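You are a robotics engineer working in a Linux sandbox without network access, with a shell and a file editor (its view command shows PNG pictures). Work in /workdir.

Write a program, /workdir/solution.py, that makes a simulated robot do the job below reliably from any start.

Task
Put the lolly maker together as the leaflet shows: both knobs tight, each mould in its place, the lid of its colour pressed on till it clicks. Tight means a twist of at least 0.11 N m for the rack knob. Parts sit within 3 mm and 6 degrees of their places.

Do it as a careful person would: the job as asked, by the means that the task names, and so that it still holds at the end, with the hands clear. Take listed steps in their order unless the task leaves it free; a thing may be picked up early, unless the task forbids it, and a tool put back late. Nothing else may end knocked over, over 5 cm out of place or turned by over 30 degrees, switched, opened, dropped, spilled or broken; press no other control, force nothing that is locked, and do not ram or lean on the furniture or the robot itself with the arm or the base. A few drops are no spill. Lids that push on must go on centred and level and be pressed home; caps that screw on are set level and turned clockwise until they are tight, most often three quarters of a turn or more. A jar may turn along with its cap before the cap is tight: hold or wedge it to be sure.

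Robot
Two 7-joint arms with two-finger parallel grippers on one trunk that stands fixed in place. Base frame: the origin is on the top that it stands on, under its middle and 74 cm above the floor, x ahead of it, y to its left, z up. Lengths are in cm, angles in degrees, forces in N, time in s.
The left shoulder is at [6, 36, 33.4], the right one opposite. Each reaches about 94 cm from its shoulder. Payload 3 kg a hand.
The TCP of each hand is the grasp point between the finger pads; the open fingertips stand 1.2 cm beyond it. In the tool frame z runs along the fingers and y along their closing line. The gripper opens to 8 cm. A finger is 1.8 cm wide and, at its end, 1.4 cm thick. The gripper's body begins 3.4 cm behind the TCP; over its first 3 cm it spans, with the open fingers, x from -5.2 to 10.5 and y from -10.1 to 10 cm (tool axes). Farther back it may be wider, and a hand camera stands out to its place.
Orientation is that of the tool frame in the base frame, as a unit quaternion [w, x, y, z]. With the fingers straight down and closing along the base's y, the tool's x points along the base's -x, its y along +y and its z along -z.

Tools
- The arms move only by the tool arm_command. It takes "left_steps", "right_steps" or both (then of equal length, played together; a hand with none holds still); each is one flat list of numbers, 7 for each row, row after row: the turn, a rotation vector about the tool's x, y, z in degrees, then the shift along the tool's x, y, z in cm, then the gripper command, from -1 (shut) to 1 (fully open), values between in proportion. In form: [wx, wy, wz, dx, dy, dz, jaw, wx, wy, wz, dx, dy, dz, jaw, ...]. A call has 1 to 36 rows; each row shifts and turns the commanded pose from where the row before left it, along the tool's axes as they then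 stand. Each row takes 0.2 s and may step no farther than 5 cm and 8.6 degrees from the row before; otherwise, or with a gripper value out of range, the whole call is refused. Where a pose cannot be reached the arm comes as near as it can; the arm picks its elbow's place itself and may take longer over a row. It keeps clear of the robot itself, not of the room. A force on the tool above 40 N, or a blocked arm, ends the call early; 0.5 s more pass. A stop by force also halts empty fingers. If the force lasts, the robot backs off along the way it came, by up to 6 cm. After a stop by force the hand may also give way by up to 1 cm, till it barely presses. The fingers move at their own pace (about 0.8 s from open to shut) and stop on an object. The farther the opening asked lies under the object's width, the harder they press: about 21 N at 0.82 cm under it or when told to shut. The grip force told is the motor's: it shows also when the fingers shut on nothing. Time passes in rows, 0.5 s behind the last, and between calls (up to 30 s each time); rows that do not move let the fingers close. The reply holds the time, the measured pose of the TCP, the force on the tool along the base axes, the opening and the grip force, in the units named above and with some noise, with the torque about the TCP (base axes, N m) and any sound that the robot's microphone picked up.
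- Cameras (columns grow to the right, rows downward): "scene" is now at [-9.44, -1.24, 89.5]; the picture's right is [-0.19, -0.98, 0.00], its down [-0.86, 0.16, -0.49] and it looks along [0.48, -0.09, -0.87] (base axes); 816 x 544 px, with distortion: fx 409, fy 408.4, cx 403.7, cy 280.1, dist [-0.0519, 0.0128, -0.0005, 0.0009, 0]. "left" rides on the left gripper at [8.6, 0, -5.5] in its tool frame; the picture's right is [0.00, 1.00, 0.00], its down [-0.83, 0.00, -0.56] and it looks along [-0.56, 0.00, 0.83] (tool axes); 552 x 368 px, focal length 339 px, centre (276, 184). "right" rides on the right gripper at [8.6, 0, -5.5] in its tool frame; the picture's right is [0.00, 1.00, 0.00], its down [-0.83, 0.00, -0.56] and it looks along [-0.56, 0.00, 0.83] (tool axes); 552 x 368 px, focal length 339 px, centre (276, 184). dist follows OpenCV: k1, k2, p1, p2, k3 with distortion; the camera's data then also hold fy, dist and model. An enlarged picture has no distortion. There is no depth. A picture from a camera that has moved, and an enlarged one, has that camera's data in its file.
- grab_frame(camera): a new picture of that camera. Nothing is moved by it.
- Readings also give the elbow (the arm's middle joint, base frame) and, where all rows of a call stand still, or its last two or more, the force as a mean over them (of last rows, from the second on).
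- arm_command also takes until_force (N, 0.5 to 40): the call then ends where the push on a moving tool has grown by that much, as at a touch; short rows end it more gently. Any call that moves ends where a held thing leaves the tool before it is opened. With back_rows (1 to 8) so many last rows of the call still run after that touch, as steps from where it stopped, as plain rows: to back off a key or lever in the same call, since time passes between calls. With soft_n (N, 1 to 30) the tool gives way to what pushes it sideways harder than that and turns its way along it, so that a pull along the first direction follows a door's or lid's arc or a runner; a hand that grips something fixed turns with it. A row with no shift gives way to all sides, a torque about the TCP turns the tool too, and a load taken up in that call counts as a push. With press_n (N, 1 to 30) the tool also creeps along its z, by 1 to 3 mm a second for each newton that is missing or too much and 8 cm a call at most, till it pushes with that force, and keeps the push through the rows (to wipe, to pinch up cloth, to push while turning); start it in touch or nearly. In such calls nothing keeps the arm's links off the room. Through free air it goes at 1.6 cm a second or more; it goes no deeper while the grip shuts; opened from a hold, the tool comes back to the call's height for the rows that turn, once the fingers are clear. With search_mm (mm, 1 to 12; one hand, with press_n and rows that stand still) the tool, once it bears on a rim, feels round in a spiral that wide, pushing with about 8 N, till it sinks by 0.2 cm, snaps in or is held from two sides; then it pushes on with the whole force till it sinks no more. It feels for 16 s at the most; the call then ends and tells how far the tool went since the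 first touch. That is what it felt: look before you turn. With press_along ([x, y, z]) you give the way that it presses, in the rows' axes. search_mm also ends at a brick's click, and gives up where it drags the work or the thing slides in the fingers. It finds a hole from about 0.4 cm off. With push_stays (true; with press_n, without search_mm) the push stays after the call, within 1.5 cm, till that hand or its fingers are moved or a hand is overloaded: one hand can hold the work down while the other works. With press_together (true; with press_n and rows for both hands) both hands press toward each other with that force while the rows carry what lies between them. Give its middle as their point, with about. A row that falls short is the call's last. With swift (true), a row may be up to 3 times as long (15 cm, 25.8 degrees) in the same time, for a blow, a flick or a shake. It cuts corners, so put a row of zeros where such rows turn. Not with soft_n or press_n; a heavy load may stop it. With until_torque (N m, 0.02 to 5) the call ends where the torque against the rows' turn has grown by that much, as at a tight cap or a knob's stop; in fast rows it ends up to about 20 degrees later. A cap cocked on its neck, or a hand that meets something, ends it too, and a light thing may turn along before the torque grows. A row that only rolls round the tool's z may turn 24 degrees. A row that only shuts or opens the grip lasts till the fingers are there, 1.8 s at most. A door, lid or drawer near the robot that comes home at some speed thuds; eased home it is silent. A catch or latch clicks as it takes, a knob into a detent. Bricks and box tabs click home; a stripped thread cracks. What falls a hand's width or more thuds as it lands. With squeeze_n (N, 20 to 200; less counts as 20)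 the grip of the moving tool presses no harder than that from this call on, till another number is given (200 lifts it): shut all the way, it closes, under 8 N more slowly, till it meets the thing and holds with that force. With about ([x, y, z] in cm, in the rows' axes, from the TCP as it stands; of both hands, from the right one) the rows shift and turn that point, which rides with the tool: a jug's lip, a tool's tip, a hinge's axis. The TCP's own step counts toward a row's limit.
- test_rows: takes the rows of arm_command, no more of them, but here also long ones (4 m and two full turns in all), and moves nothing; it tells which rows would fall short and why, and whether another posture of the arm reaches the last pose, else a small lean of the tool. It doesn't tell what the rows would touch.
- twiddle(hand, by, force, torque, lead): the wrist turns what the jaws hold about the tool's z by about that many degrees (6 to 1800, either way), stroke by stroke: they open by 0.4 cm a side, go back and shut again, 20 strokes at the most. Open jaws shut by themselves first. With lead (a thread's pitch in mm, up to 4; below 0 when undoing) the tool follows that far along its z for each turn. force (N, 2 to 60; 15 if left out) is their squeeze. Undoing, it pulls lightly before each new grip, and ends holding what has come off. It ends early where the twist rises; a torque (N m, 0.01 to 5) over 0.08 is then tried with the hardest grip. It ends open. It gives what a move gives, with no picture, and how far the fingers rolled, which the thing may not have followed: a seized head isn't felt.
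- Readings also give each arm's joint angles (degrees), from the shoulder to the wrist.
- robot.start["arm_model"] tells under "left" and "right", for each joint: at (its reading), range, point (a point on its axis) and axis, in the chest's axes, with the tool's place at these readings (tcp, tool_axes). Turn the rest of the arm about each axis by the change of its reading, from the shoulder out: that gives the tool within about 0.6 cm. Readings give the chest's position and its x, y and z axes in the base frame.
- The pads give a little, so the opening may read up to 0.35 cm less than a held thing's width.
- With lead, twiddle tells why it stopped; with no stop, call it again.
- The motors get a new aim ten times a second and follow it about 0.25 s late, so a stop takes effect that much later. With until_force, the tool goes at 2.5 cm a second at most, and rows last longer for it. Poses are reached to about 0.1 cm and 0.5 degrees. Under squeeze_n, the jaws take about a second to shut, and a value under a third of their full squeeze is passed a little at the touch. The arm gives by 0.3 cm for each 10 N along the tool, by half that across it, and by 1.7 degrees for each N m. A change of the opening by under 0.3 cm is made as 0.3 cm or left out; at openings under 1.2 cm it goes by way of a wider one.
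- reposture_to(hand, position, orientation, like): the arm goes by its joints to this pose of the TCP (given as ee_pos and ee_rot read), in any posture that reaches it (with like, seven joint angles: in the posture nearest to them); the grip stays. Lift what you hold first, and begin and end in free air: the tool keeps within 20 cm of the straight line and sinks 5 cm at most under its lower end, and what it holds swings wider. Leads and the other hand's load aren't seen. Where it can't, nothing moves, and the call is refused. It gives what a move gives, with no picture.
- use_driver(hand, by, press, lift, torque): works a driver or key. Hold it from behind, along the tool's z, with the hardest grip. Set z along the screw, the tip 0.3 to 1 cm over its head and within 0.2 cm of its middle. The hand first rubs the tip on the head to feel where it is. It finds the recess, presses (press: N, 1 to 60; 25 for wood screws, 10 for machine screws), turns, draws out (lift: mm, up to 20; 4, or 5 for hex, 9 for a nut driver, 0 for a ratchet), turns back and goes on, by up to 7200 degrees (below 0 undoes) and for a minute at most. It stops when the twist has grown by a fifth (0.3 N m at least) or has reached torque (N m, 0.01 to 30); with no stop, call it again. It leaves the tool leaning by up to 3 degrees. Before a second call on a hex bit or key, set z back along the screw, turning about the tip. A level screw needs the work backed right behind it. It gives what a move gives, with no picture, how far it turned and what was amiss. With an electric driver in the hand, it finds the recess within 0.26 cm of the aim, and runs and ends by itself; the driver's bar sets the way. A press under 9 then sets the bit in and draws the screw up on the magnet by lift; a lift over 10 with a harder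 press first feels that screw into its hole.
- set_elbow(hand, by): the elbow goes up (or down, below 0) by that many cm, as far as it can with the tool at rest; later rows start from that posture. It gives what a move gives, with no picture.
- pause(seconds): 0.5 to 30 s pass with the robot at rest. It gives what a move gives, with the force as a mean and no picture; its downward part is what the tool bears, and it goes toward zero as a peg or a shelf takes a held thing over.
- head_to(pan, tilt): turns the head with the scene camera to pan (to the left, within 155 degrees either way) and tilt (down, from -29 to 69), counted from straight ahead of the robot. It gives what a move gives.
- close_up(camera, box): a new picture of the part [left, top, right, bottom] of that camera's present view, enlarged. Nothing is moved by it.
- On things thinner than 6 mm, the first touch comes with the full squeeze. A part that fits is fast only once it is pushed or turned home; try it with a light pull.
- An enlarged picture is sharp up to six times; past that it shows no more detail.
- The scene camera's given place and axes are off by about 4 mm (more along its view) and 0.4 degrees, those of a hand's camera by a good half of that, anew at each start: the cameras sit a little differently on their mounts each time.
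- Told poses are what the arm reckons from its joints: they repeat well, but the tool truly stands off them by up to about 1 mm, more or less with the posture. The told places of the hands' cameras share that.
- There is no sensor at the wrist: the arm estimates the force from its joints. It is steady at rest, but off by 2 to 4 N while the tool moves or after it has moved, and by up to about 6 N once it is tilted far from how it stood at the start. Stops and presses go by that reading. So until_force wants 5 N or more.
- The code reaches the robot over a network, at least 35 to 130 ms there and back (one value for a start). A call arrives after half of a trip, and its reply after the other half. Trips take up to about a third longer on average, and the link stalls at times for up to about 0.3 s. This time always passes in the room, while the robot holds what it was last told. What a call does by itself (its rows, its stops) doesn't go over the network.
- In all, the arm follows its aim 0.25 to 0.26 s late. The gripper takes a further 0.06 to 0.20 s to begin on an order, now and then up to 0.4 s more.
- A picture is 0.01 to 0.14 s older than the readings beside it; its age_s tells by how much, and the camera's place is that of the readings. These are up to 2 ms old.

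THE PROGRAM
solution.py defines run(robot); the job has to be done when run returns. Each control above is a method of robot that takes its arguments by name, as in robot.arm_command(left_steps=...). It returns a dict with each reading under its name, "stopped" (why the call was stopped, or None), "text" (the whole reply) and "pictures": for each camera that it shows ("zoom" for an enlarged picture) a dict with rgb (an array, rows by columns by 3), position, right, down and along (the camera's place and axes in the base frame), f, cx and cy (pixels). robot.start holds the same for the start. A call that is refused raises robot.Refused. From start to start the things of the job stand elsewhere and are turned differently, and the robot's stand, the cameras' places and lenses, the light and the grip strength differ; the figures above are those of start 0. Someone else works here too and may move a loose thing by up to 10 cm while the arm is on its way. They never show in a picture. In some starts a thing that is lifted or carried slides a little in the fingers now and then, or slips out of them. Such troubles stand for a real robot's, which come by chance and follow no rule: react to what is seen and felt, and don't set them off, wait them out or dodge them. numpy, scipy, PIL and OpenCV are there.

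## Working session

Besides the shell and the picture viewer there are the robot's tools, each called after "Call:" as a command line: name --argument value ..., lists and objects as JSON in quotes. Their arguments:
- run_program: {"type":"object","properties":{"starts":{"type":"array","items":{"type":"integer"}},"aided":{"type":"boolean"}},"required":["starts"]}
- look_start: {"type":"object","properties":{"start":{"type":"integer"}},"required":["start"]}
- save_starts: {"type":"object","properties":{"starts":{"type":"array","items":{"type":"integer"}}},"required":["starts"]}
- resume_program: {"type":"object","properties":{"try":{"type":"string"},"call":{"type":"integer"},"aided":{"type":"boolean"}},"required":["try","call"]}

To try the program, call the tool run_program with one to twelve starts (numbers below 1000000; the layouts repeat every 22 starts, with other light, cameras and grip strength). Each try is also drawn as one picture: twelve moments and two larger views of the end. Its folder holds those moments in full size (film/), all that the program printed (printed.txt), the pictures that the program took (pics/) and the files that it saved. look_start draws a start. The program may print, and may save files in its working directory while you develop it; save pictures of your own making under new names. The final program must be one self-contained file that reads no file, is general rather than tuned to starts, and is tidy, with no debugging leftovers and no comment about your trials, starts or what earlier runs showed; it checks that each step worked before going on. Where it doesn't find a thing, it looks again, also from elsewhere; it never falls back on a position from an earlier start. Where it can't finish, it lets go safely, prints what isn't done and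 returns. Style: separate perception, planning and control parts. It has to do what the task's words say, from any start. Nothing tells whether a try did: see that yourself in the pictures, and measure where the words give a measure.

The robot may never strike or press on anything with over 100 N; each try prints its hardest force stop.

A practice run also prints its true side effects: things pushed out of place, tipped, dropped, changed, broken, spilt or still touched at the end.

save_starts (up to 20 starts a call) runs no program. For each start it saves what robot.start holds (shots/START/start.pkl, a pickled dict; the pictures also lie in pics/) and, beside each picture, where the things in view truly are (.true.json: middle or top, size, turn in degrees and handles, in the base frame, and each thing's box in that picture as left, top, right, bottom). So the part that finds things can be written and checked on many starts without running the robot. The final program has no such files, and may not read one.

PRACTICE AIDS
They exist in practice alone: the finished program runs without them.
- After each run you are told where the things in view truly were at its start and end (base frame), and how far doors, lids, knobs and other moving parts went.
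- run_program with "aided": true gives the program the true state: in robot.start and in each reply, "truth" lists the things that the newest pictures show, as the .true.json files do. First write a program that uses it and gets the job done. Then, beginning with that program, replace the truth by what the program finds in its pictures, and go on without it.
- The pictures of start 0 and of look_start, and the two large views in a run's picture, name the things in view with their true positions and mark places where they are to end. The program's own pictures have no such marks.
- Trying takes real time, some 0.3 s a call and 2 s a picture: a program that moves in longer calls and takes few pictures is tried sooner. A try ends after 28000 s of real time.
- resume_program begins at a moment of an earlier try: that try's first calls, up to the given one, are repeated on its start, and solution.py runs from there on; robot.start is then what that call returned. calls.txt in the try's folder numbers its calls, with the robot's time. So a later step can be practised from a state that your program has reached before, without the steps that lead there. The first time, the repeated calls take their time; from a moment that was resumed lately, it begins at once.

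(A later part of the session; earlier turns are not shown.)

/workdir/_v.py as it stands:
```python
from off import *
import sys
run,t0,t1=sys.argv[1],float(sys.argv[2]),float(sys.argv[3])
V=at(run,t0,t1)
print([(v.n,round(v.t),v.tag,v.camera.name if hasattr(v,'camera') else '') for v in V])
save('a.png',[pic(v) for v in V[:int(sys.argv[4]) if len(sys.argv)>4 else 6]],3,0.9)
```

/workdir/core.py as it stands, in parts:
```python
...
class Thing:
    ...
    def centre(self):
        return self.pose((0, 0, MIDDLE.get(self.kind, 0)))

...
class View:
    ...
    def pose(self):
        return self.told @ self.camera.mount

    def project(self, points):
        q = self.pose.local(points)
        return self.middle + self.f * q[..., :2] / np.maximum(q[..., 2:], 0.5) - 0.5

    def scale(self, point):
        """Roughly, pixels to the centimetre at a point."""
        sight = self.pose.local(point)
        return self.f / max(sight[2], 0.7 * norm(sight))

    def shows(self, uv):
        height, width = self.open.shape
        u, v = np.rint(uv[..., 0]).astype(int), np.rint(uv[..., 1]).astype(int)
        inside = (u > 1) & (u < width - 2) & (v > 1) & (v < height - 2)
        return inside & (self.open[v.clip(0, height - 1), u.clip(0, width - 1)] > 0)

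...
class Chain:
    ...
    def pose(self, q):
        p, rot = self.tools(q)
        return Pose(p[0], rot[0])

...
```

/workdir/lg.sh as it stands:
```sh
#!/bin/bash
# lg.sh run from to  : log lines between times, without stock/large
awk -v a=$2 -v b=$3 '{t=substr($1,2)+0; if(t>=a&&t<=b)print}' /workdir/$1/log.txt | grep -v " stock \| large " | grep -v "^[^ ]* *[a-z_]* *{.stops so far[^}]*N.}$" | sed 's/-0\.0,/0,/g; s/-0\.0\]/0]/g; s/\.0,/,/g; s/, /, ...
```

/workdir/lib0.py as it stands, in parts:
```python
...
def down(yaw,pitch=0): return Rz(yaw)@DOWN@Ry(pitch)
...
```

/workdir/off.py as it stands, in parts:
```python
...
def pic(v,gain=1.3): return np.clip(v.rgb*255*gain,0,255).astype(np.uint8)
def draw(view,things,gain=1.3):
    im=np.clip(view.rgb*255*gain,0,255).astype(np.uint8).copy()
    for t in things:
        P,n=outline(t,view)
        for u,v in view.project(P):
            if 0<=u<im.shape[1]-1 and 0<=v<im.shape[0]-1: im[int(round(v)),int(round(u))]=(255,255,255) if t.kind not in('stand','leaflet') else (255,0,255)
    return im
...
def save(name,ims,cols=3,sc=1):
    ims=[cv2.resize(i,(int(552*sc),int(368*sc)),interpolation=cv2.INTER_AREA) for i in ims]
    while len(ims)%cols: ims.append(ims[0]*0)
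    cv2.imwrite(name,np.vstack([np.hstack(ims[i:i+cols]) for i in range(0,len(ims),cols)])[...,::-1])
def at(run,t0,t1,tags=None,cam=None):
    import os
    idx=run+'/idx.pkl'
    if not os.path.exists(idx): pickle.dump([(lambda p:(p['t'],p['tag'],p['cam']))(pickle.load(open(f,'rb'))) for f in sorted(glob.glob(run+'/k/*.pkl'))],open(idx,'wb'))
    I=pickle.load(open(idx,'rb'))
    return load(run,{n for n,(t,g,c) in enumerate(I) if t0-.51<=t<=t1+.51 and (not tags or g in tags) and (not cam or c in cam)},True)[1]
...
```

```bash
cd /workdir && cat src/40_scout* src/15_world*
```

```text
# ======================================================================
# The job: looking round
# ======================================================================

class Scout:
    """Moves the cameras about and keeps the world up to date."""

    def __init__(self, eyes, motion):
        self.eyes, self.motion, self.arms, self.world = eyes, motion, motion.arms, motion.world
        self.plan = None

    def look_from(self, hand, poses, costs, at=None, width=None):
        """A view from the easiest of the tool poses, as a list that is empty if none can be reached."""
        self.motion.park(other_hand(hand))
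        for _, q in self.motion.choices(hand, poses, costs)[:8:3]:
            try:
                self.motion.go(hand, q)
            except Trouble as trouble:
                print(f"Looking from elsewhere: {trouble}.")
                continue
            self.arms.rest(hand)
            return [self.eyes.look(hand, at, width)]
        return []

    def handiest(self, point, distance):
        def cost(hand):
            choices = self.motion.choices(hand, *viewpoints(point, distance, [], solids_of(self.world.standing)))
            return (choices[0][0] if choices else 99) + 200 * (hand in self.world.held)
        return min(HANDS, key=cost)

    def look_round(self, point, distance, count, earlier=(), hand=None):
        """Views of a point from different sides."""
        hand, views = hand or self.handiest(point, distance), []
        for _ in range(count):
            views += self.look_from(hand, *viewpoints(point, distance, [*earlier, *views], solids_of(self.world.standing)))
        return views

    def look_over(self, spots, distance, count, earlier=()):
        spots = [spot + 2.5 * Z for spot in spots]
        order = sorted(((self.handiest(spot, distance), spot) for spot in spots), key=lambda entry: (entry[0], entry[1][1]))
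        return [view for hand, spot in order
                for view in self.look_round(spot, distance, count, views_of(spot, earlier), hand)]

    def overview(self):
        for hand in HANDS:
            self.motion.park(hand)
        return self.eyes.look("scene")

    def get_bearings(self):
        """Finds the table, the leaflet and the stand, calibrates the cameras and reads the leaflet."""
        world = self.world
        _TAG[0] = "wide"  #DEV
        views = [self.overview()]
        world.table = Table(views[0])
        guess = find_large("leaflet", views, world.table)
        if guess:
            views += self.look_round((guess.thing.pose @ LEAFLET_FACE)((0, LEAFLET_SIZE[1] / 2, 0)), 50, 2)
        for spacing in (None, 30):
            if spacing:
                views += self.look_over(world.table.grid(spacing, 8), 52, 1)
            leaflet = find_large("leaflet", views, world.table)
            stand = leaflet and find_large("stand", views, world.table, [leaflet.thing])
            if stand and stand.good and leaflet.support > 0.35:
                break
        if not stand:
            raise Trouble("the leaflet or the stand is not to be found")
        log("leaflet", leaflet.thing.pose.p, leaflet.thing.pose.yaw, leaflet.support, "stand", stand.thing.pose.p, stand.thing.pose.yaw, stand.support)  #DEV
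        world.leaflet, world.stand, world.ceiling = leaflet.thing, stand.thing, CLUTTER_TOP
        world.backdrop = world.table.beyond(world.leaflet.pose.R[:, 1])
        _TAG[0] = "cal"  #DEV
        views = self.calibrate("left") + self.calibrate("right")
        self.calibrate_scene()
        _TAG[0] = "leaflet"  #DEV
        self.find_front(views)
        self.read_leaflet()

    def calibrate(self, hand):
        """Learns how a hand's camera sits on its mount, from views of the stand on several sides."""
        world, camera = self.world, self.eyes.cameras[hand]
        for _ in range(3):
            middle, yaw = world.stand.pose.p, world.stand.pose.yaw
            views = []
            for heading, elevation, distance, aside in ((45, 56, 28, 9), (45, 56, 28, -9), (110, 50, 28, 0),
                                                        (200, 80, 36, 0), (290, 54, 27, 0)):
                poses = [viewing(middle + aside * direction(yaw + 135), yaw + heading + more, elevation, distance + farther)
                         for more in (0, -20, 20) for farther in (0, 4, 8)]
                views += self.look_from(hand, poses, np.arange(len(poses)) * 0.7, middle, 36)
            found = fit(world.stand, views, (3, 3, 0.05, 0.05, 0.05, 40), (1.2, 0.8, 0.5, 0.3, 0.2, 0.12, 0.1), learn=camera)
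            log("calibrated", hand, len(views), found.thing.pose.p, found.thing.pose.yaw, found.support, camera.mount.p, rotvec(camera.mount.R))  #DEV
            if found.support > 0.8 and len(views) > 3:
                self.put_stand(found.thing.pose)
                camera.slack = 0.07
                return views
            camera.mount = Pose()
            self.find_stand([self.overview()])
        return views

    def calibrate_scene(self):
        self.overview()
        view, stand = self.eyes.look("scene", self.world.stand.centre, 40), self.world.stand
        found = fit(stand, [view], (0.03,) * 6, (2.6, 1.8, 1.2, 0.8, 0.5, 0.3, 0.2), learn=view.camera)
        log("scene", view.camera.mount.p, rotvec(view.camera.mount.R), found.support)  #DEV
        if found.good:
            view.camera.slack = 0.25
        else:
            view.camera.mount = Pose()

    def put_stand(self, pose):
        """Notes where the stand is; its front is taken to face much as before."""
        before = self.world.stand.pose.yaw
        self.world.stand = self.world.stand.at(flat_pose(*pose.p[:2], 0, before + (pose.yaw - before + 90) % 180 - 90))

    def fit_stand(self, views):
        world = self.world
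        held = [world.in_hand(hand, self.arms.pose(hand)) for hand in world.held]
        found = fit(world.stand, views, (0.6, 0.6, 0.02, 0.01, 0.01, 3), around=world.loose + held, attached=world.mounted)
        log("  stand", found.thing.pose.p - world.stand.pose.p, found.thing.pose.yaw - world.stand.pose.yaw, "sup", found.support, found.seen)  #DEV
        return found

    def check_stand(self, view):
        """Corrects the stand's place from a hand's view; if that is blocked, the scene camera tells if it has moved."""
        stand, found = self.world.stand, self.fit_stand([view])
        if found.seen > 0.1:
            moved = found.support < min(0.1 + found.seen, 0.4)
            if not moved:
                self.put_stand(found.thing.pose)
        else:
            found = self.fit_stand([self.eyes.look("scene", stand.centre, 40)])
            moved = found.seen > 0.2 and (found.support < 0.3 or norm(found.thing.centre - stand.centre) > 0.6)
        if moved:
            raise Trouble("the stand is not where it was")

    def find_stand(self, views):
        """Finds the stand, wherever it has got to."""
        world, has_rack = self.world, self.world.has_rack
        found = self.fit_stand(views_of(world.stand.centre, views))
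        if found.support < 0.5:
            found = find_large("rack" if has_rack else "stand", views, world.table, [world.leaflet], (POST_TOP * has_rack,))
        if found:
            self.put_stand(found.thing.pose)

    def find_front(self, views):
        """Turns the stand's frame so that its front, the side with the blue stripe, faces along -y."""
        world = self.world
        side = stripe_side(world.stand, views)
        for hand, heading in itertools.product(HANDS, (90, 270)):
            if side:
                break
            middle, yaw = world.stand.pose.p, world.stand.pose.yaw
            views += self.look_from(hand, [viewing(middle, yaw + heading, 38, d) for d in (28, 34, 40)], (0, 1, 2), middle, 28)
            side = stripe_side(world.stand, views)
        if not side:
            side = -np.sign(world.leaflet.pose.R[:, 1] @ world.stand.pose.R[:, 1])
            print("The stand's stripe does not show; its front is taken to face the way the leaflet does.")
        if side > 0:
            world.stand = world.stand.at(world.stand.pose @ flat_pose(0, 0, 0, 180))

    def read_leaflet(self):
        world = self.world
        left, right, bottom, top = PLAN_PANEL
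        for hand, distance in itertools.product(HANDS[::-1], (36, 46)):
            panel = (world.leaflet.pose @ LEAFLET_FACE)(((left + right) / 2, (bottom + top) / 2, 0))
            ways = [(aside, elevation) for aside in (0, -25, 25) for elevation in (45, 55, 65)]
            poses = [viewing(panel, world.leaflet.pose.yaw + 90 + aside, elevation, distance) for aside, elevation in ways]
            for view in self.look_from(hand, poses, np.arange(len(ways)) * 0.2):
                found = fit(world.leaflet, [view], (1, 1, 0.02, 0.01, 0.01, 2), (1.2, 0.8, 0.5, 0.3))
                self.plan = read_plan(self.eyes.look(hand, panel, 24), found.thing)
                log("plan", self.plan, found.support, found.thing.pose.p, found.thing.pose.yaw)  #DEV
                if self.plan:
                    return
        raise Trouble("the leaflet cannot be read")

    def missing(self):
        """How many of the job's things are not accounted for."""
        wanted = {("rack", None): 1, ("knob", None): len(STUDS)}
        wanted.update({(kind, colour): self.plan.count(colour) for kind in ("mould", "lid") for colour in COLOURS})
        return sum(max(number - self.world.count(*key), 0) for key, number in wanted.items())

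    def lacks_knob_on_rack(self):
        """Whether a knob is missing that might be on the rack, where its colour does not give it away."""
        return self.world.has_rack and self.world.count("knob") < len(STUDS)

    def survey(self, doubtful=(), thorough=False):
        """Looks at the doubtful places and wherever something new shows; if thorough, all over the table too."""
        world = self.world
        _TAG[0] = "survey"  #DEV
        views = [view for point in doubtful for view in self.look_round(point, 24, 2)]
        wide = self.overview()
        places = coloured_places(wide, world.table, world.others())
        extent = np.vstack([places, world.stand.centre, *(thing.centre for thing in world.loose)])
        scene = self.eyes.look("scene", (extent.min(0) + extent.max(0)) / 2, 1.1 * norm(np.ptp(extent, axis=0)) + 20)
        views = [scene] + views + self.look_over(spots_covering(places, 12), 32, 2, views)
        self.take_stock(views)
        for sweep in (False, True, False)[:3 if thorough else 1]:
            if self.missing():
                if sweep:
                    spots = spots_covering(unseen_places(views, world.table, world.standing), 13)
                else:
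                    spots = spots_covering(np.vstack([coloured_places(view, world.table, world.others()) for view in views]), 9)[:4]
                    spots += [world.stand.centre] * self.lacks_knob_on_rack()
                log("missing", self.missing(), "sweep", sweep, np.array(spots))  #DEV
                views += self.look_over(spots, 38 if sweep else 26, 1 if sweep else 2, views)
                self.take_stock(views)

    def take_stock(self, views):
        """Renews the world from views of the table."""
        world = self.world
        self.find_stand(views)
        self.find_fixtures(views)
        world.mounted = [thing for thing in world.mounted if not is_gone(world.on_stand(thing), views)]
        racks = [thing for thing in world.loose if thing.kind == "rack"]
        remembered = [thing for thing in world.loose if thing not in racks and not (thing.kind == "knob" and world.is_on_stand(thing))]
        world.loose = []
        if not world.count("rack"):
            found = find_large("rack", views, world.table, [world.leaflet], (0.0, 1.8, POST_TOP))
            world.loose = [refine(found.thing, views_of(found.thing.centre, views), (), (1, 1, 1, 5, 5, 5)).thing] if found else racks
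        world.loose += find_parts(views, world.table, world.others(), remembered)
        for knob in knobs_on_rack(world.stand, views) if self.lacks_knob_on_rack() else ():
            if all(norm(knob.centre - other.centre) > 2 for other in world.others() if other.kind == "knob"):
                world.loose.append(knob)
        for t in world.fixtures + world.loose: log("  stock", t, t.centre, "tilt", t.pose.tilt, "head", heading_of(t.pose.axis) if t.pose.tilt > 10 else t.pose.yaw)  #DEV
        log("mounted", len(world.mounted), "loose", len(world.loose))  #DEV

    def find_fixtures(self, views):
        """Finds the lids' holders on their tray, and the other tray; those that the views show badly stay as they were."""
        world, fixtures = self.world, []
        for k, kind in enumerate(("holders", "tray")):
            found = find_large(kind, views, world.table, [world.leaflet, *fixtures])
            before = world.fixtures[2 * k:2 * k + 1]
            if found and not (before and (not found.good or norm(found.thing.centre - before[0].centre) < 1.5)):
                before = [found.thing]
            fixtures += [piece for thing in before for piece in (thing, *(other.at(thing.pose) for other in ATTACHED.get(kind, ())))]
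        world.fixtures = fixtures

    def confirm(self, thing, hand, strict):
        """Looks at a loose thing from the hand that is about to take it, and returns it as it is now known."""
        world = self.world
        _TAG[0] = "confirm"  #DEV
        view = self.eyes.look(hand, thing.centre, 34 if thing.kind == "rack" else 18)
        around = world.others(thing)
        alone = fit(thing, [view], (0.5, 0.5, 0.5, 5, 5, 5), around=around)
        shift = norm(np.cross(alone.thing.centre - thing.centre, unit(thing.centre - view.pose.p)))
        log("  confirm", thing, thing.centre, "shift", shift, "sup", alone.support, alone.seen, "share", explained(thing, [view], [evidence(view, thing.colour)])[1])  #DEV
        if is_gone(alone.thing, [view]) or (strict and alone.seen > 0.25 and (shift > 0.6 or alone.support < 0.45)):
            raise Trouble(f"the {thing} is not where it was")
        found = refine(thing, [view, *thing.views[:3]], around, (0.5, 0.5, 0.5, 8, 8, 8))
        log("     joint", found.thing.centre, "tilt", found.thing.pose.tilt, "sup", found.support)  #DEV
        if found.support < 0.3:
            return thing
        world.loose[world.loose.index(thing)] = found.thing
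        return found.thing

    def check_held(self, hand, views):
        """Corrects how the thing lies in the hand."""
        world, tool = self.world, self.arms.pose(hand)
        thing = world.in_hand(hand, tool)
        found = find_held(thing, tool, views, world.others())
        log("  held", tool.local(found.thing.centre) - tool.local(thing.centre), rotvec(tool.R.T @ found.thing.pose.R @ thing.pose.R.T @ tool.R), "sup", found.support, found.seen, "gap", self.arms.gap(hand))  #DEV
        if found.support > 0.4:
            world.held[hand] = thing.at(tool.inverse() @ found.thing.pose)

    def check_seated(self, thing, hand):
        """Looks at a thing of the stand from a hand above it, and returns how high over its place it is."""
        world = self.world
        _TAG[0] = "seated"  #DEV
        view = self.eyes.look(hand)
        self.check_stand(view)
        expected = world.on_stand(thing)
        around = world.loose + [world.stand] + [world.on_stand(other) for other in world.mounted if other is not thing]
        freedom = (0.3, 0.3, 1, 3, 3, 3) if thing.kind == "rack" else UPRIGHT_ON_STAND
        found = fit(expected, [view], freedom, around=around)
        log("  seated", thing, found.thing.centre - expected.centre, "tilt", found.thing.pose.tilt, "sup", found.support, found.seen)  #DEV
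        if is_gone(found.thing, [view]) or (found.seen > 0.2 and found.support < 0.3) or found.thing.pose.tilt > 3:
            raise Trouble(f"the {thing} does not sit in its place")
        return found.thing.centre[2] - expected.centre[2]

    def is_lifted(self, mould, hand):
        """Whether a mould has come up with the lid that the hand has lifted."""
        _TAG[0] = "lifted"  #DEV
        return not shows_mouth(self.world.on_stand(mould), self.world.in_hand(hand, self.arms.pose(hand)), self.eyes.look(hand))


class World:
    """What is known, at present, about the things on the table."""

    def __init__(self):
        self.table = self.stand = self.leaflet = None
        self.fixtures = []    # the trays and the holders
        self.loose = []       # the rack and the parts that wait their turn
        self.mounted = []     # what has been put on the stand, in the stand's frame
        self.held = {}        # what each hand holds, in its tool frame
        self.backdrop = []    # the solids that stand for what is behind the table
        self.ceiling = LEAFLET_FACE((0, LEAFLET_SIZE[1], 0))[2] + 0.8    # the arms travel above this height

    def on_stand(self, thing):
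        return thing.at(self.stand.pose @ thing.pose)

    @property
    def standing(self):
        """Everything but the loose and the held things."""
        return [thing for thing in (self.leaflet, self.stand) if thing] + self.fixtures + [*map(self.on_stand, self.mounted)]

    @property
    def has_rack(self):
        return any(thing.kind == "rack" for thing in self.mounted)

    def others(self, thing=None):
        return [other for other in self.standing + self.loose if other is not thing]

    def in_hand(self, hand, tool):
        return self.held[hand].at(tool @ self.held[hand].pose)

    def is_on_stand(self, thing):
        return bool((np.abs(self.stand.pose.local(thing.centre))[:2] < SOLIDS["stand"][0].half[:2] + 1).all())

    def seated(self, kind, seat):
        return next((thing for thing in self.mounted if thing.kind == kind and norm(thing.pose.p - seat.p) < 2), None)

    def count(self, kind, colour=None):
        return sum(thing.kind == kind and colour in (None, thing.colour)
                   for thing in (*self.loose, *self.mounted, *self.held.values()))
```

```bash
cd /workdir && cat src/10_views*
```

```text
# ======================================================================
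# Perception: pictures and outlines
# ======================================================================

CAMERA_IN_TOOL = Pose(CAMERA_AT, turn(Y, -CAMERA_PITCH) @ turn(Z, 90))
TABLE_TINT = vec(0.885, 1.0, 0.865)


def ramp(value, start, end):
    return np.clip((value - start) / (end - start), 0, 1)


def to_hsv(rgb):
    hue, sat, val = cv2.split(cv2.cvtColor(rgb, cv2.COLOR_RGB2HSV))
    return np.where(hue > 300, hue - 360, hue), sat, val


def table_tint(rgb, tint):
    """The commonest colour near the given tint of the table's green, or None if little of it shows."""
    pixels = cv2.resize(rgb, None, fx=0.25, fy=0.25, interpolation=cv2.INTER_AREA).reshape(-1, 3) + 1.0
    tints = (pixels / pixels[:, 1:2])[(pixels[:, 1] > 45) & (pixels[:, 0] + pixels[:, 2] < 1.89 * pixels[:, 1])
                                      & (pixels[:, 0] < 1.04 * pixels[:, 1])]
    for radius in (0.25, 0.16, 0.12, 0.12):
        near = norm(tints - tint) < radius
        if near.sum() < 0.08 * len(pixels):
            return None
        tint = np.median(tints[near], 0)
    return tint


def colour_maps(rgb):
    """How surely each pixel of a white-balanced picture belongs to each material."""
    smooth = cv2.GaussianBlur(rgb, (0, 0), 0.8)
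    hue, sat, val = to_hsv(smooth)
    lit = ramp(val, 0.025, 0.06)

    def band(low, high, soft):
        return ramp(hue, low - soft, low + soft) * ramp(hue, high + soft, high - soft) * lit

    yellow = band(30, 62, 2) * ramp(hue + 14 * sat, 42.5, 46.5) * ramp(sat, 0.3, 0.45)
    table = band(62, 185, 12) * ramp(sat, 0.04, 0.08) * ramp(sat, 0.34, 0.24)
    level = np.median(val[table > 0.7]) if (table > 0.7).mean() > 0.03 else np.median(val)
    maps = {"red": band(-25, 14, 3) * ramp(sat, 0.3, 0.5),
            "yellow": yellow,
            "green": band(105, 175, 8) * ramp(sat, 0.24, 0.4),
            "blue": band(195, 245, 6) * ramp(sat, 0.24, 0.4),
            "wood": band(17, 42, 3) * ramp(sat, 0.2, 0.34) * (1 - yellow),
            "table": table,
            "bright": np.log(val + 0.03) / 0.45}
    grey = ramp(sat, 0.26, 0.18) * (1 - table)
    maps.update(grey=grey, white=grey * ramp(val / level, 1.0, 1.2), slate=grey * ramp(val / level, 1.3, 1.1),
                paper=1 - table)
    return {name: value.astype(np.float32) for name, value in maps.items()}


def sample(image, uv):
    uv = uv.astype(np.float32)
    return cv2.remap(image, uv[..., 0], uv[..., 1], cv2.INTER_LINEAR, borderMode=cv2.BORDER_REPLICATE)


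def told_pose(picture):
    axes = np.transpose([picture["right"], picture["down"], picture["along"]])
    return Pose(picture["position"], Rotation.from_matrix(axes).as_matrix())


@dataclass
class Camera:
    """What has been learnt about one camera in this run."""
    name: str
    slack: float
    mount: Pose = field(default_factory=Pose)
    tint: np.ndarray = field(default_factory=TABLE_TINT.copy)


class View:
    """One picture, with its camera's place and its colour maps."""

    def __init__(self, picture, camera):
        self.camera, self.told = camera, told_pose(picture)
        self.f, self.middle = picture["f"], vec(picture["cx"], picture["cy"])
        rgb = picture["rgb"]
        if picture.get("dist") is not None:
            lens = np.array([[self.f, 0, picture["cx"]], [0, picture["fy"], picture["cy"]], [0, 0, 1]])
            plain = np.array([[self.f, 0, picture["cx"]], [0, self.f, picture["cy"]], [0, 0, 1]])
            rgb = cv2.undistort(rgb, lens, np.array(picture["dist"]), None, plain)
        tint = table_tint(rgb, camera.tint) if self.f < 700 else None
        if tint is not None:
            camera.tint = tint
        self.rgb = (rgb * (TABLE_TINT / camera.tint / 255)).astype(np.float32)
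        self.maps = colour_maps(self.rgb)
        self.open = np.ones(rgb.shape[:2], np.uint8)

    @property
    def pose(self):
        return self.told @ self.camera.mount

    def project(self, points):
        q = self.pose.local(points)
        return self.middle + self.f * q[..., :2] / np.maximum(q[..., 2:], 0.5) - 0.5

    def scale(self, point):
        """Roughly, pixels to the centimetre at a point."""
        sight = self.pose.local(point)
        return self.f / max(sight[2], 0.7 * norm(sight))

    def shows(self, uv):
        height, width = self.open.shape
        u, v = np.rint(uv[..., 0]).astype(int), np.rint(uv[..., 1]).astype(int)
        inside = (u > 1) & (u < width - 2) & (v > 1) & (v < height - 2)
        return inside & (self.open[v.clip(0, height - 1), u.clip(0, width - 1)] > 0)

    def paint(self, image, corners, value):
        hull = cv2.convexHull(np.rint(self.project(corners).clip(-4000, 4000) * 8).astype(np.int32))
        cv2.fillConvexPoly(image, hull, value, shift=3)

    def mask_robot(self, boxes, centres, radii):
        """Leaves out the boxes that cover the grippers and the balls that cover the arms."""
        for box in boxes:
            corners = Box(box.pose, box.half + max(0.18, 4 / self.scale(box.pose.p))).corners()
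            if self.pose.local(corners)[:, 2].min() > 1:
                self.paint(self.open, corners, 0)
        for centre, radius in zip(centres, radii):
            sight = centre - self.pose.p
            if sight @ self.pose.axis > 1.5 * radius:
                self.paint(self.open, axis_pose(centre, sight)(circle(radius, 0, 12)), 0)

    def on_level(self, uv, z):
        """Where the rays through these pixels reach the height z."""
        rays = np.column_stack([(uv + 0.5 - self.middle) / self.f, np.ones(len(uv))]) @ self.pose.R.T
        return self.pose.p + rays * (z - self.pose.p[2]) / np.minimum(rays[:, 2:], -0.05)

    def silhouette(self, solids):
        image = np.zeros(self.open.shape, np.uint8)
        for solid in solids:
            self.paint(image, solid.corners(), 1)
        return image


def hidden_by(solids, points, eye, ahead=0.25):
    """For which points the line to the eye, from that far ahead of them on, meets the boxes round the solids."""
    hidden = np.zeros(len(points), bool)
    middle = points.mean(0)
    spread, sight = norm(points - middle).max(), unit(eye - middle)
    for solid in solids:
        if norm(np.cross(solid.pose.p - middle, sight)) > solid.reach + spread:
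            continue
        if isinstance(solid, Cone):
            z0, r0, z1, r1 = solid.ends
            radius = 0.93 * max(r0, r1)
            solid = Box(solid.pose @ Pose((0, 0, (z0 + z1) / 2)), (radius, radius, (z1 - z0) / 2))
        start = solid.pose.local(points)
        way = unit(solid.pose.local(eye) - start) + 1e-9
        a, b = (-solid.half - start) / way, (solid.half - start) / way
        hidden |= np.maximum(np.minimum(a, b).max(1), ahead) < np.maximum(a, b).min(1)
    return hidden


class Hull:
    """The convex outline of some corners as an eye sees it."""

    def __init__(self, eye, corners):
        rays = unit(corners - eye)
        flat = rays @ axis_pose(eye, rays.mean(0)).R
        order = cv2.convexHull((flat[:, :2] / np.maximum(flat[:, 2:], 0.02)).astype(np.float32), returnPoints=False)[:, 0]
        ring = np.append(order, order[0])
        self.eye, self.corners = eye, corners[ring]
        self.normals = unit(np.cross(rays[ring[1:]], rays[ring[:-1]]))
        self.along = np.append(0, np.cumsum(norm(np.diff(self.corners, axis=0))))

    def points(self, spacing):
        at = np.arange(spacing / 2, max(self.along[-1], spacing), spacing)
        edge = (np.searchsorted(self.along, at) - 1).clip(0, len(self.normals) - 1)
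        return np.stack([np.interp(at, self.along, c) for c in self.corners.T], 1), self.normals[edge]

    def holds(self, points):
        return ((points - self.eye) @ self.normals.T < 0).all(1)


def plate_corners():
    radius = 1.8
    return np.vstack([circle(radius, PLATE_TOP, 32, (x * (12.5 - radius), y * (5.8 - radius)))
                      for x in (-1, 1) for y in (-1, 1)])


FIGURES = {kind: [solid.corners() for solid in solids] for kind, solids in SOLIDS.items()}
FIGURES.update(stand=[plate_corners()], leaflet=FIGURES["leaflet"][:2], knob=[np.vstack(FIGURES["knob"])],
               tray=[Box(Pose((0, 0, TRAY_TOP)), (*(TRAY_HALF - TRAY_RIM), 0)).corners()])
OPENINGS = {"rack": [(circle(BORE, 0.12, 32, at), circle(BORE, RACK_THICK - 0.12, 32, at)) for at in SEATS]}


def outline(thing, view):
    """Points on the thing's silhouette, and the outward directions there in the picture."""
    eye, pixel = view.pose, 1 / view.scale(thing.centre)
    hulls = [Hull(eye.p, thing.pose(corners)) for corners in FIGURES[thing.kind]]
    spacing = max(2.5 * pixel, 0.12, hulls[0].along[-1] / 200)
    found = []
    for hull in hulls:
        points, normals = hull.points(spacing)
        keep = ~np.any([other.holds(points + 1.5 * pixel * normals) for other in hulls], 0)
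        found.append((points[keep], normals[keep]))
    for rims in OPENINGS.get(thing.kind, ()):
        for rim, facing in itertools.permutations([Hull(eye.p, thing.pose(corners)) for corners in rims]):
            points, normals = rim.points(spacing)
            keep = facing.holds(points)
            found.append((points[keep], -normals[keep]))
    points, normals = map(np.vstack, zip(*found))
    return points, unit(normals @ eye.R[:, :2])


def find_edges(view, material, uv, normals, reach):
    """How far along each normal the material really ends (pixels), and whether it does."""
    step = max(0.75, reach / 12)
    count = int(reach / step) + 4
    offsets = (np.arange(-count, count) + 0.5) * step
    profile = sample(view.maps[material], uv[:, None] + offsets[:, None] * normals[:, None])
    total = np.pad(np.cumsum(profile, 1), ((0, 0), (1, 0)))
    fall = np.minimum((2 * total[:, 3:-3] - total[:, :-6] - total[:, 6:]) / 3, 1.5)
    places = np.arange(3 - count, count - 2) * step
    best = (fall * (1 - 0.45 * np.abs(places) / reach)).argmax(1)
    near = places[best][:, None] + np.arange(-3, 4) * 0.7
    change = norm(np.diff(sample(view.rgb, uv[:, None] + near[..., None] * normals[:, None]), axis=1)) ** 3 + 1e-12
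    return (change * (near[:, 1:] - 0.35)).sum(1) / change.sum(1), fall[np.arange(len(uv)), best] > 0.35


@dataclass
class Fit:
    thing: Thing
    support: float
    seen: float

    @property
    def good(self):
        return self.support > 0.6 and self.seen > 0.2

    @property
    def sureness(self):
        return self.support * min(self.seen / 0.15, 1)


FREE, LEVEL, RESTING = (3, 3, 3, 40, 40, 40), (3, 3, 1, 0.01, 0.01, 40), (3, 3, 0.02, 0.01, 0.01, 40)
UPRIGHT_ON_STAND = (0.06, 0.06, 1, 1, 1, 1)
MATERIAL = {"stand": "bright", "tray": "grey", "leaflet": "paper", "holders": "wood"}


def fit(thing, views, freedom=FREE, reaches=(0.8, 0.5, 0.3, 0.2, 0.12), around=(), attached=(), learn=None,
        axes=np.eye(3)):
    """Moves a model until its outline lies on the edges in the views.

    freedom is the doubt about its start (cm along, degrees about the axes). The things around
    may hide it; attached things, given in its frame, move with it. Each view may be off by its
    camera's slack; with learn, that camera's place on its mount is solved for as well.
    """
    first = thing
    askew = [learn.slack if learn else 1.0] * 3
    doubt = np.concatenate([freedom[:3], np.radians(freedom[3:]), askew, np.radians(askew),
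                            np.repeat([0.03 if learn else view.camera.slack for view in views], 2)])
    frame = block_diag(axes, axes, np.eye(len(doubt) - 6))
    prior, state, support, seen = frame @ np.diag(doubt ** -2.0) @ frame.T, np.zeros(len(doubt)), 0.0, 0.0
    around = [(other.colour, other.solids) for other in around]
    for reach in reaches:
        rows, misses, scales, counts = [], [], [], np.zeros(2)
        pieces = [thing, *(other.at(thing.pose @ other.pose) for other in attached)]
        for (k, view), piece in itertools.product(enumerate(views), pieces):
            points, normals = outline(piece, view)
            material = MATERIAL.get(piece.kind, piece.colour)
            scale, eye = view.scale(thing.centre), view.pose
            uv = view.project(points) + state[12 + 2 * k:14 + 2 * k] * scale
            visible = view.shows(uv)
            for colour, solids in around + [(other.colour, other.solids) for other in pieces if other is not piece]:
                visible &= ~hidden_by(solids, points, eye.p, -15 if colour == material else 0.25)
            counts += visible.sum(), len(points)
            if not visible.any():
                continue
            offset, found = find_edges(view, material, uv[visible], normals[visible], max(2.5, reach * scale))
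            points, normals = points[visible][found], normals[visible][found]
            q = eye.local(points)
            slope = view.f / q[:, 2:] * np.column_stack([normals, -(normals * q[:, :2]).sum(1) / q[:, 2]])
            row = np.zeros((len(q), len(state)))
            row[:, :3] = slope @ eye.R.T
            row[:, 3:6] = np.cross(points - thing.centre, row[:, :3])
            if view.camera is learn:
                row[:, 6:12] = -np.hstack([slope, np.cross(q, slope)])
            row[:, 12 + 2 * k:14 + 2 * k] = normals * scale
            rows.append(row)
            misses.append(offset[found])
            scales.append(np.full(len(q), scale))
        if sum(map(len, rows)) < 8:
            return Fit(first, 0.0, counts[0] / max(counts[1], 1))
        rows, misses, scales = np.vstack(rows), np.concatenate(misses), np.concatenate(scales)
        step = np.zeros(len(state))
        for width in (0.6, 0.3, 0.2):
            tolerance = np.maximum(0.8, width * reach * scales)
            weight = 1 / (1 + ((misses - rows @ step) / tolerance) ** 2) ** 2 / (2 * tolerance) ** 2
            step = np.linalg.solve(rows.T @ (weight[:, None] * rows) + prior, rows.T @ (weight * misses) - prior @ state)
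        state += step
        spin = turn(step[3:6], np.degrees(1))
        thing = thing.at(Pose(thing.centre + step[:3] + spin @ (thing.pose.p - thing.centre), spin @ thing.pose.R))
        if learn:
            learn.mount = learn.mount @ Pose(step[6:9], turn(step[9:12], np.degrees(1)))
        support = (np.abs(misses - rows @ step) < np.maximum(1.3, 0.085 * scales)).sum() / counts[0]
        seen = counts[0] / counts[1]
    return Fit(thing, support, seen)
```

```bash
cd /workdir && ./lg.sh runs/035_start165 285 330 | head -30; echo; grep -n "sunk" runs/035_start133/log.txt | sed -n 2,8p | cut -c1-100; python _v.py runs/035_start165 300 330 6
```

```text
[296] confirm knob [69.01,-0.66,0.75] shift 0.04 sup 1.0 1.0 share 0.84
[296] joint [69,-0.68,0.75] tilt 0.0 sup 0.99
[301] advance right short [-0.03,0,-0.04] force [-0.5,-0.3,1.8]
[302] closed right gap 2.53 for 2.64 force [-0.4,-0.3,1.8]
[305] held [0,0,0.0] [0,0.01,0.0] sup 1.0 0.45 gap 2.53
[305] STEP the left knob
[305] place right [33.83,4.09,6.25] tilt 0.01 4.04 cost 1.83 [-20.08,31.29,72.98,136.67,-46.22,43.46,-150.95]
[314] stand [0.07,0.06,-0.01] 0.38 sup 0.96 0.35
[314] held [-0.01,0,-0.01] [0.01,0.33,0.0] sup 1.0 0.44 gap 2.53
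[318] advance right short [-0.04,-0.04,0.02] force [-0.6,-1.5,2.4]
[318] stand [0,0.06,-0.01] -0.09 sup 0.96 0.32
[318] held [0,0,0.02] [0.01,-0.41,0.0] sup 0.97 0.36 gap 2.53
[324] STOP row 8 (right hand): force 
[324] sunk [-0.02,0.03,1.01] force [0.3,-1.7,2.5]
[328] stand [0.03,-0.07,0] -0.12 sup 0.93 0.35
[328] seated knob [0,0.01,-1.38] tilt 0.03 sup 0.67 0.3
[328] TROUBLE the knob does not sit at the right height 

73:[278]   sunk [-0.03, 0.0, 0.64] force [-1.0, 0.0, 0.5]
236:[508]   sunk [0.05, 0.04, 1.16] force [0.1, -0.3, 1.5]
238:[509]   sunk [-0.03, 0.02, 1.22] force [0.3, 1.1, 0.0]
240:[515]   sunk [0.02, -0.02, 1.11] force [-0.6, 0.5, 0.5]
242:[516]   sunk [0.02, -0.01, 1.1] force [-0.4, 0.2, 0.5]
410:[751]   sunk [0.02, -0.02, 0.31] force [0.1, 0.0, 1.5]
412:[752]   sunk [0.02, 0.02, 0.31] force [0.3, 0.0, 0.9]
[(46, 305, 'held', 'right'), (47, 314, 'aim', 'right'), (48, 318, 'aim', 'right'), (49, 328, 'seated', 'right'), (50, 330, 'survey', 'right')]
```

View /workdir/a.png

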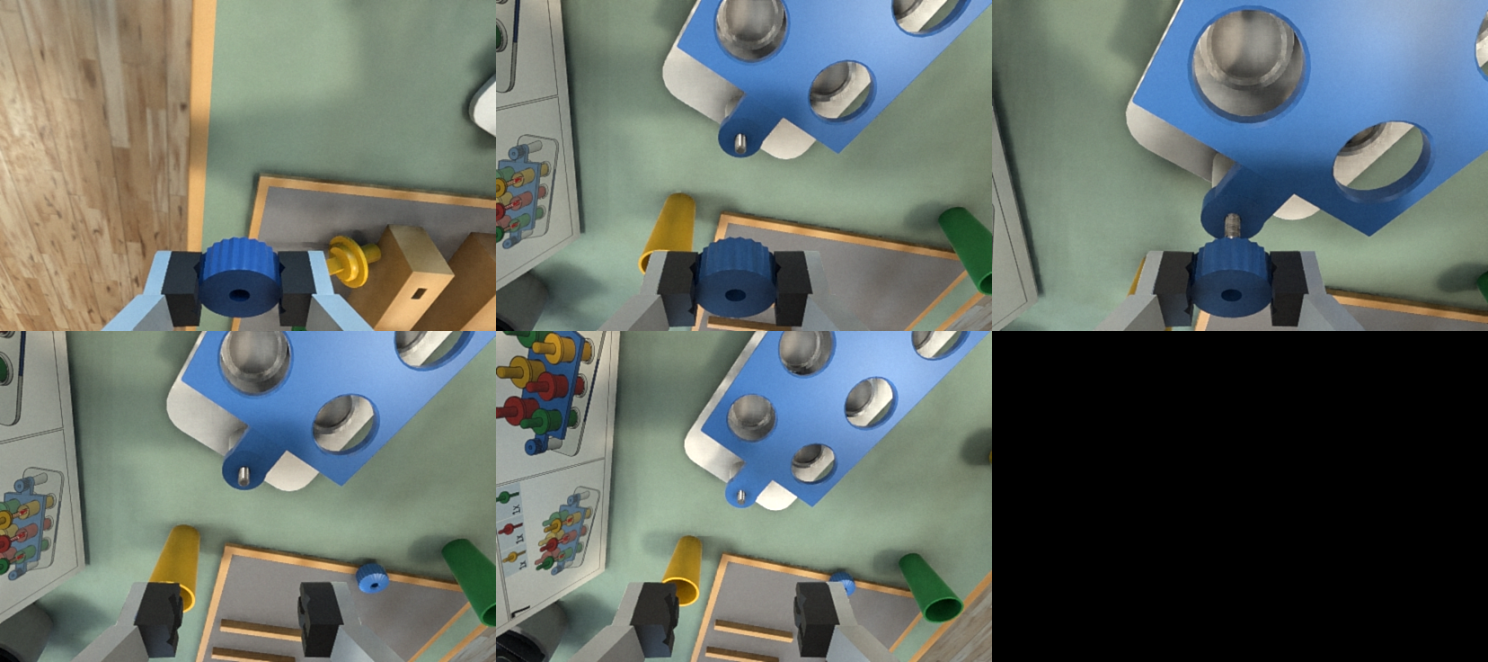

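```bash
cd /workdir && cat off.py | head -70; grep -n "pick knob\|sunk\|seated knob" runs/035_start165/log.txt | cut -c1-110 | head -20
```

```text
from core import *
import pickle,glob,time
np.set_printoptions(linewidth=200,suppress=True,precision=2)
def load(run,only=None,mounts=False):
    import os
    cams={'scene':Camera('scene',.6),'left':Camera('left',.25),'right':Camera('right',.25)}; V=[]
    for n,f in enumerate(sorted(glob.glob(run+'/k/*.pkl'))):
        if only is not None and n not in only: continue
        p=pickle.load(open(f,'rb')); p['rgb']=cv2.imdecode(p['png'],1); c=cams[p['cam']]
        if mounts: c.mount=Pose(*p['mount']); c.tint=p['tint']; c.slack=.05 if norm(c.mount.p)>0 else c.slack
        v=View(p,c); m=p['mask']; v.mask_robot([Box(Pose(a,b),h) for a,b,h in m[0]] if isinstance(m[0],list) else [] if m[0] is None else hand_boxes(v.told@CAMERA_IN_TOOL.inverse(),m[0],False),*m[1:]); v.world=unpack(p.get('world')); v.tag,v.n,v.t=p['tag'],n,p['t']; V.append(v)
    return (pickle.load(open(run+'/truth.pkl','rb')) if os.path.exists(run+'/truth.pkl') else None),V,cams
def pic(v,gain=1.3): return np.clip(v.rgb*255*gain,0,255).astype(np.uint8)
def draw(view,things,gain=1.3):
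    im=np.clip(view.rgb*255*gain,0,255).astype(np.uint8).copy()
    for t in things:
        P,n=outline(t,view)
        for u,v in view.project(P):
            if 0<=u<im.shape[1]-1 and 0<=v<im.shape[0]-1: im[int(round(v)),int(round(u))]=(255,255,255) if t.kind not in('stand','leaflet') else (255,0,255)
    return im
def classes(v):
    m=v.maps; c=lambda k,col:m[k][...,None]*np.array(col)
    im=c('red',(255,0,0))+c('yellow',(255,255,0))+c('green',(0,255,0))+c('blue',(0,80,255))+c('wood',(120,70,30))+c('table',(30,70,60))+c('white',(200,200,200))+c('slate',(90,0,110))
    return (np.clip(im,0,255)*v.open[...,None]).astype(np.uint8)
def save(name,ims,cols=3,sc=1):
    ims=[cv2.resize(i,(int(552*sc),int(368*sc)),interpolation=cv2.INTER_AREA) for i in ims]
    while len(ims)%cols: ims.append(ims[0]*0)
    cv2.imwrite(name,np.vstack([np.hstack(ims[i:i+cols]) for i in range(0,len(ims),cols)])[...,::-1])
def at(run,t0,t1,tags=None,cam=None):
    import os
    idx=run+'/idx.pkl'
    if not os.path.exists(idx): pickle.dump([(lambda p:(p['t'],p['tag'],p['cam']))(pickle.load(open(f,'rb'))) for f in sorted(glob.glob(run+'/k/*.pkl'))],open(idx,'wb'))
    I=pickle.load(open(idx,'rb'))
    return load(run,{n for n,(t,g,c) in enumerate(I) if t0-.51<=t<=t1+.51 and (not tags or g in tags) and (not cam or c in cam)},True)[1]
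def tool_of(v): return v.told@CAMERA_IN_TOOL.inverse()

def unpack(d):
    if not d: return None
    w=World(); f=lambda e:e and Thing(e[0],e[1],Pose(e[2],e[3])); w.stand,w.leaflet=f(d['stand']),f(d['leaflet']); w.mounted,w.loose,w.fixtures=([*map(f,d[k])] for k in('mounted','loose','fixtures')); w.held={h:f(t) for h,t in d['held'].items()}
    w.tools={h:Pose(*e) for h,e in d['tools'].items()}; w.inhand=[w.in_hand(h,w.tools[h]) for h in w.held]; return w
54:[271]   sunk [0.01, -0.04, 1.81] force [-0.9, 1.5, -1.7]
55:[273]   sunk [0.01, 0.04, 0.04] force [-1.0, 3.0, 0.6]
59:[277] pick knob [69.01, -0.66, 0.75] tilt 0.0 right place 0 2.64 4.84 cost 3.35 [30.87, 43.41, -2.01, 83.25
73:[324]   sunk [-0.02, 0.03, 1.01] force [0.3, -1.7, 2.5]
75:[328]   seated knob [-0.0, 0.01, -1.38] tilt 0.03 sup 0.67 0.3
122:[366] pick knob [81.32, 10.74, 0.75] tilt 0.0 left place -8 2.64 4.84 cost 4.08 [12.36, 54.99, 9.01, 65.15
153:[429] pick knob [79.86, 8.13, 0.75] tilt 0.0 left place -8 2.64 4.84 cost 3.88 [11.94, 55.71, 12.21, 63.83
167:[471]   sunk [0.03, -0.07, 1.07] force [0.0, 1.1, -0.6]
169:[474]   seated knob [-0.0, -0.04, 0.67] tilt 0.12 sup 1.0 0.66
319:[681]   seated knob [-0.03, -0.01, 0.22] tilt 0.07 sup 1.0 0.55
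367:[752] pick knob [36.67, -13.12, 1.54] tilt 0.0 left place 0 2.64 4.84 cost 3.93 [13.24, 30.28, 45.73, 119.
462:[880] pick knob [36.67, -13.13, 1.54] tilt 0.0 left place 0 2.64 4.84 cost 3.95 [4.42, 36.56, 55.66, 118.6
476:[922]   sunk [0.02, 0.12, -0.19] force [-0.2, -0.3, -0.3]
478:[925]   seated knob [0.01, 0.01, -0.29] tilt 0.07 sup 0.96 0.28
698:[1210]   seated knob [-0.01, -0.01, -0.4] tilt 0.01 sup 1.0 0.28
937:[1494]   seated knob [0.01, -0.0, -0.43] tilt 0.05 sup 1.0 0.38
1176:[1782]   seated knob [0.01, -0.0, -0.45] tilt 0.05 sup 1.0 0.36
1415:[2070]   seated knob [0.02, 0.0, -0.37] tilt 0.07 sup 1.0 0.39
1654:[2353]   seated knob [0.02, 0.0, -0.41] tilt 0.06 sup 1.0 0.4
```

```bash
cd /workdir && cat > _u.py <<'E'
from off import *
run='runs/035_start165'
V=at(run,296,306)+at(run,752,925,('confirm','held','aim','seated'))
print([(v.n,round(v.t),v.tag) for v in V])
ims=[]
for v in V[:12]:
    w=v.world
    ks=[t for t in w.loose+w.inhand if t.kind=='knob']
    ks=[k for k in ks if v.shows(v.project(k.centre[None]))[0] or k in w.inhand]
    c=ks[0].centre if ks else w.stand.pose((10.8,0,5))
    if w.inhand: c=w.inhand[0].centre
    u=v.project(c[None])[0]; s=v.scale(c)*3.2
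    im=cv2.getRectSubPix(pic(v,1.8),(int(s*1.5),int(s)),tuple(map(float,u)))
    ims.append(cv2.resize(im,(552,368),interpolation=cv2.INTER_CUBIC))
save('a.png',ims,4,0.6)
E
python _u.py
```

```text
[(45, 296, 'confirm'), (46, 305, 'held'), (81, 763, 'confirm'), (98, 892, 'confirm'), (99, 900, 'held'), (100, 905, 'aim'), (101, 914, 'aim'), (102, 925, 'seated')]
```

View /workdir/a.png

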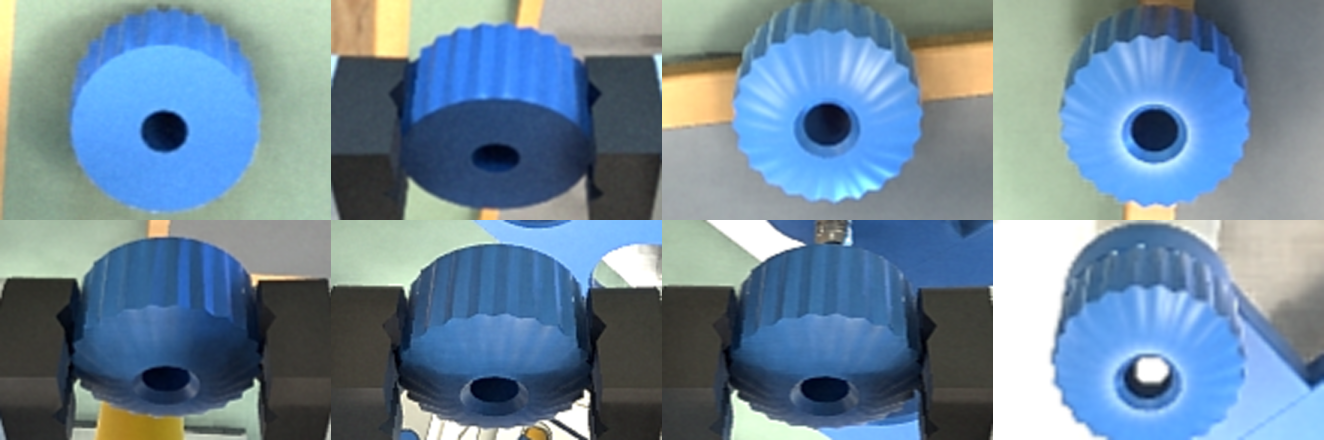

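```bash
cd /workdir
cat > _u.py <<'E'
from off import *
run='runs/035_start129'
V=at(run,521,830,('confirm','held','seated'))
print([(v.n,round(v.t),v.tag) for v in V])
ims=[]
for v in V[1:13]:
    w=v.world
    ks=[t for t in w.loose+w.inhand if t.kind=='knob']
    c=ks[0].centre
    u=v.project(c[None])[0]; s=v.scale(c)*3.6
    im=cv2.getRectSubPix(draw(v,ks[:1],1.8),(int(s*1.5),int(s)),tuple(map(float,u)))
    ims.append(cv2.resize(im,(552,368),interpolation=cv2.INTER_CUBIC))
save('a.png',ims,4,0.6)
E
python _u.py; sed -n 1,218p src/00_base.py | grep -n "^def \|^class \|^    def " | cut -c1-110 | tr '\n' ';'
```

```text
[(57, 521, 'seated'), (62, 541, 'confirm'), (63, 551, 'held'), (70, 607, 'confirm'), (71, 617, 'held'), (78, 669, 'confirm'), (79, 680, 'held'), (86, 727, 'confirm'), (87, 736, 'held'), (94, 798, 'confirm'), (95, 808, 'held')]
25:class Trouble(Exception):;32:def vec(*values):;36:def norm(v):;40:def unit(v):;44:def turn(axis, degrees):;48:def rotvec(rot):;52:def angle_between(a, b):;56:def swing(a, b):;61:def direction(heading, tilt=90.0):;66:def heading_of(v):;70:class Pose:;73:    def __init__(self, p=(0, 0, 0), R=np.eye(3)):;76:    def __matmul__(self, other):;79:    def __call__(self, points):;82:    def local(self, points):;85:    def inverse(self):;88:    def shifted(self, by):;92:    def axis(self):;96:    def yaw(self):;100:    def tilt(self):;104:def flat_pose(x, y, z, yaw):;108:def axis_pose(p, axis):;113:def pointing_down(yaw, pitch=0.0):;118:class Solid:;120:    def bounds(self):;125:class Box(Solid):;126:    def __init__(self, pose, half):;130:    def moved(self, by):;133:    def distance(self, points):;137:    def corners(self):;140:    def surface(self, spacing):;146:class Cone(Solid):;149:    def __init__(self, pose, z0, r0, z1, r1):;153: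    def moved(self, by):;156:    def distance(self, points):;163:    def corners(self, count=24):;167:    def surface(self, spacing):;173:def circle(radius, z, count, centre=(0, 0)):;178:def box_between(low, high):;183:def distance_to(solids, points, limit=12.0):;209:def finger_boxes(gap):;217:def hand_boxes(tool, gap, body=True):;
```

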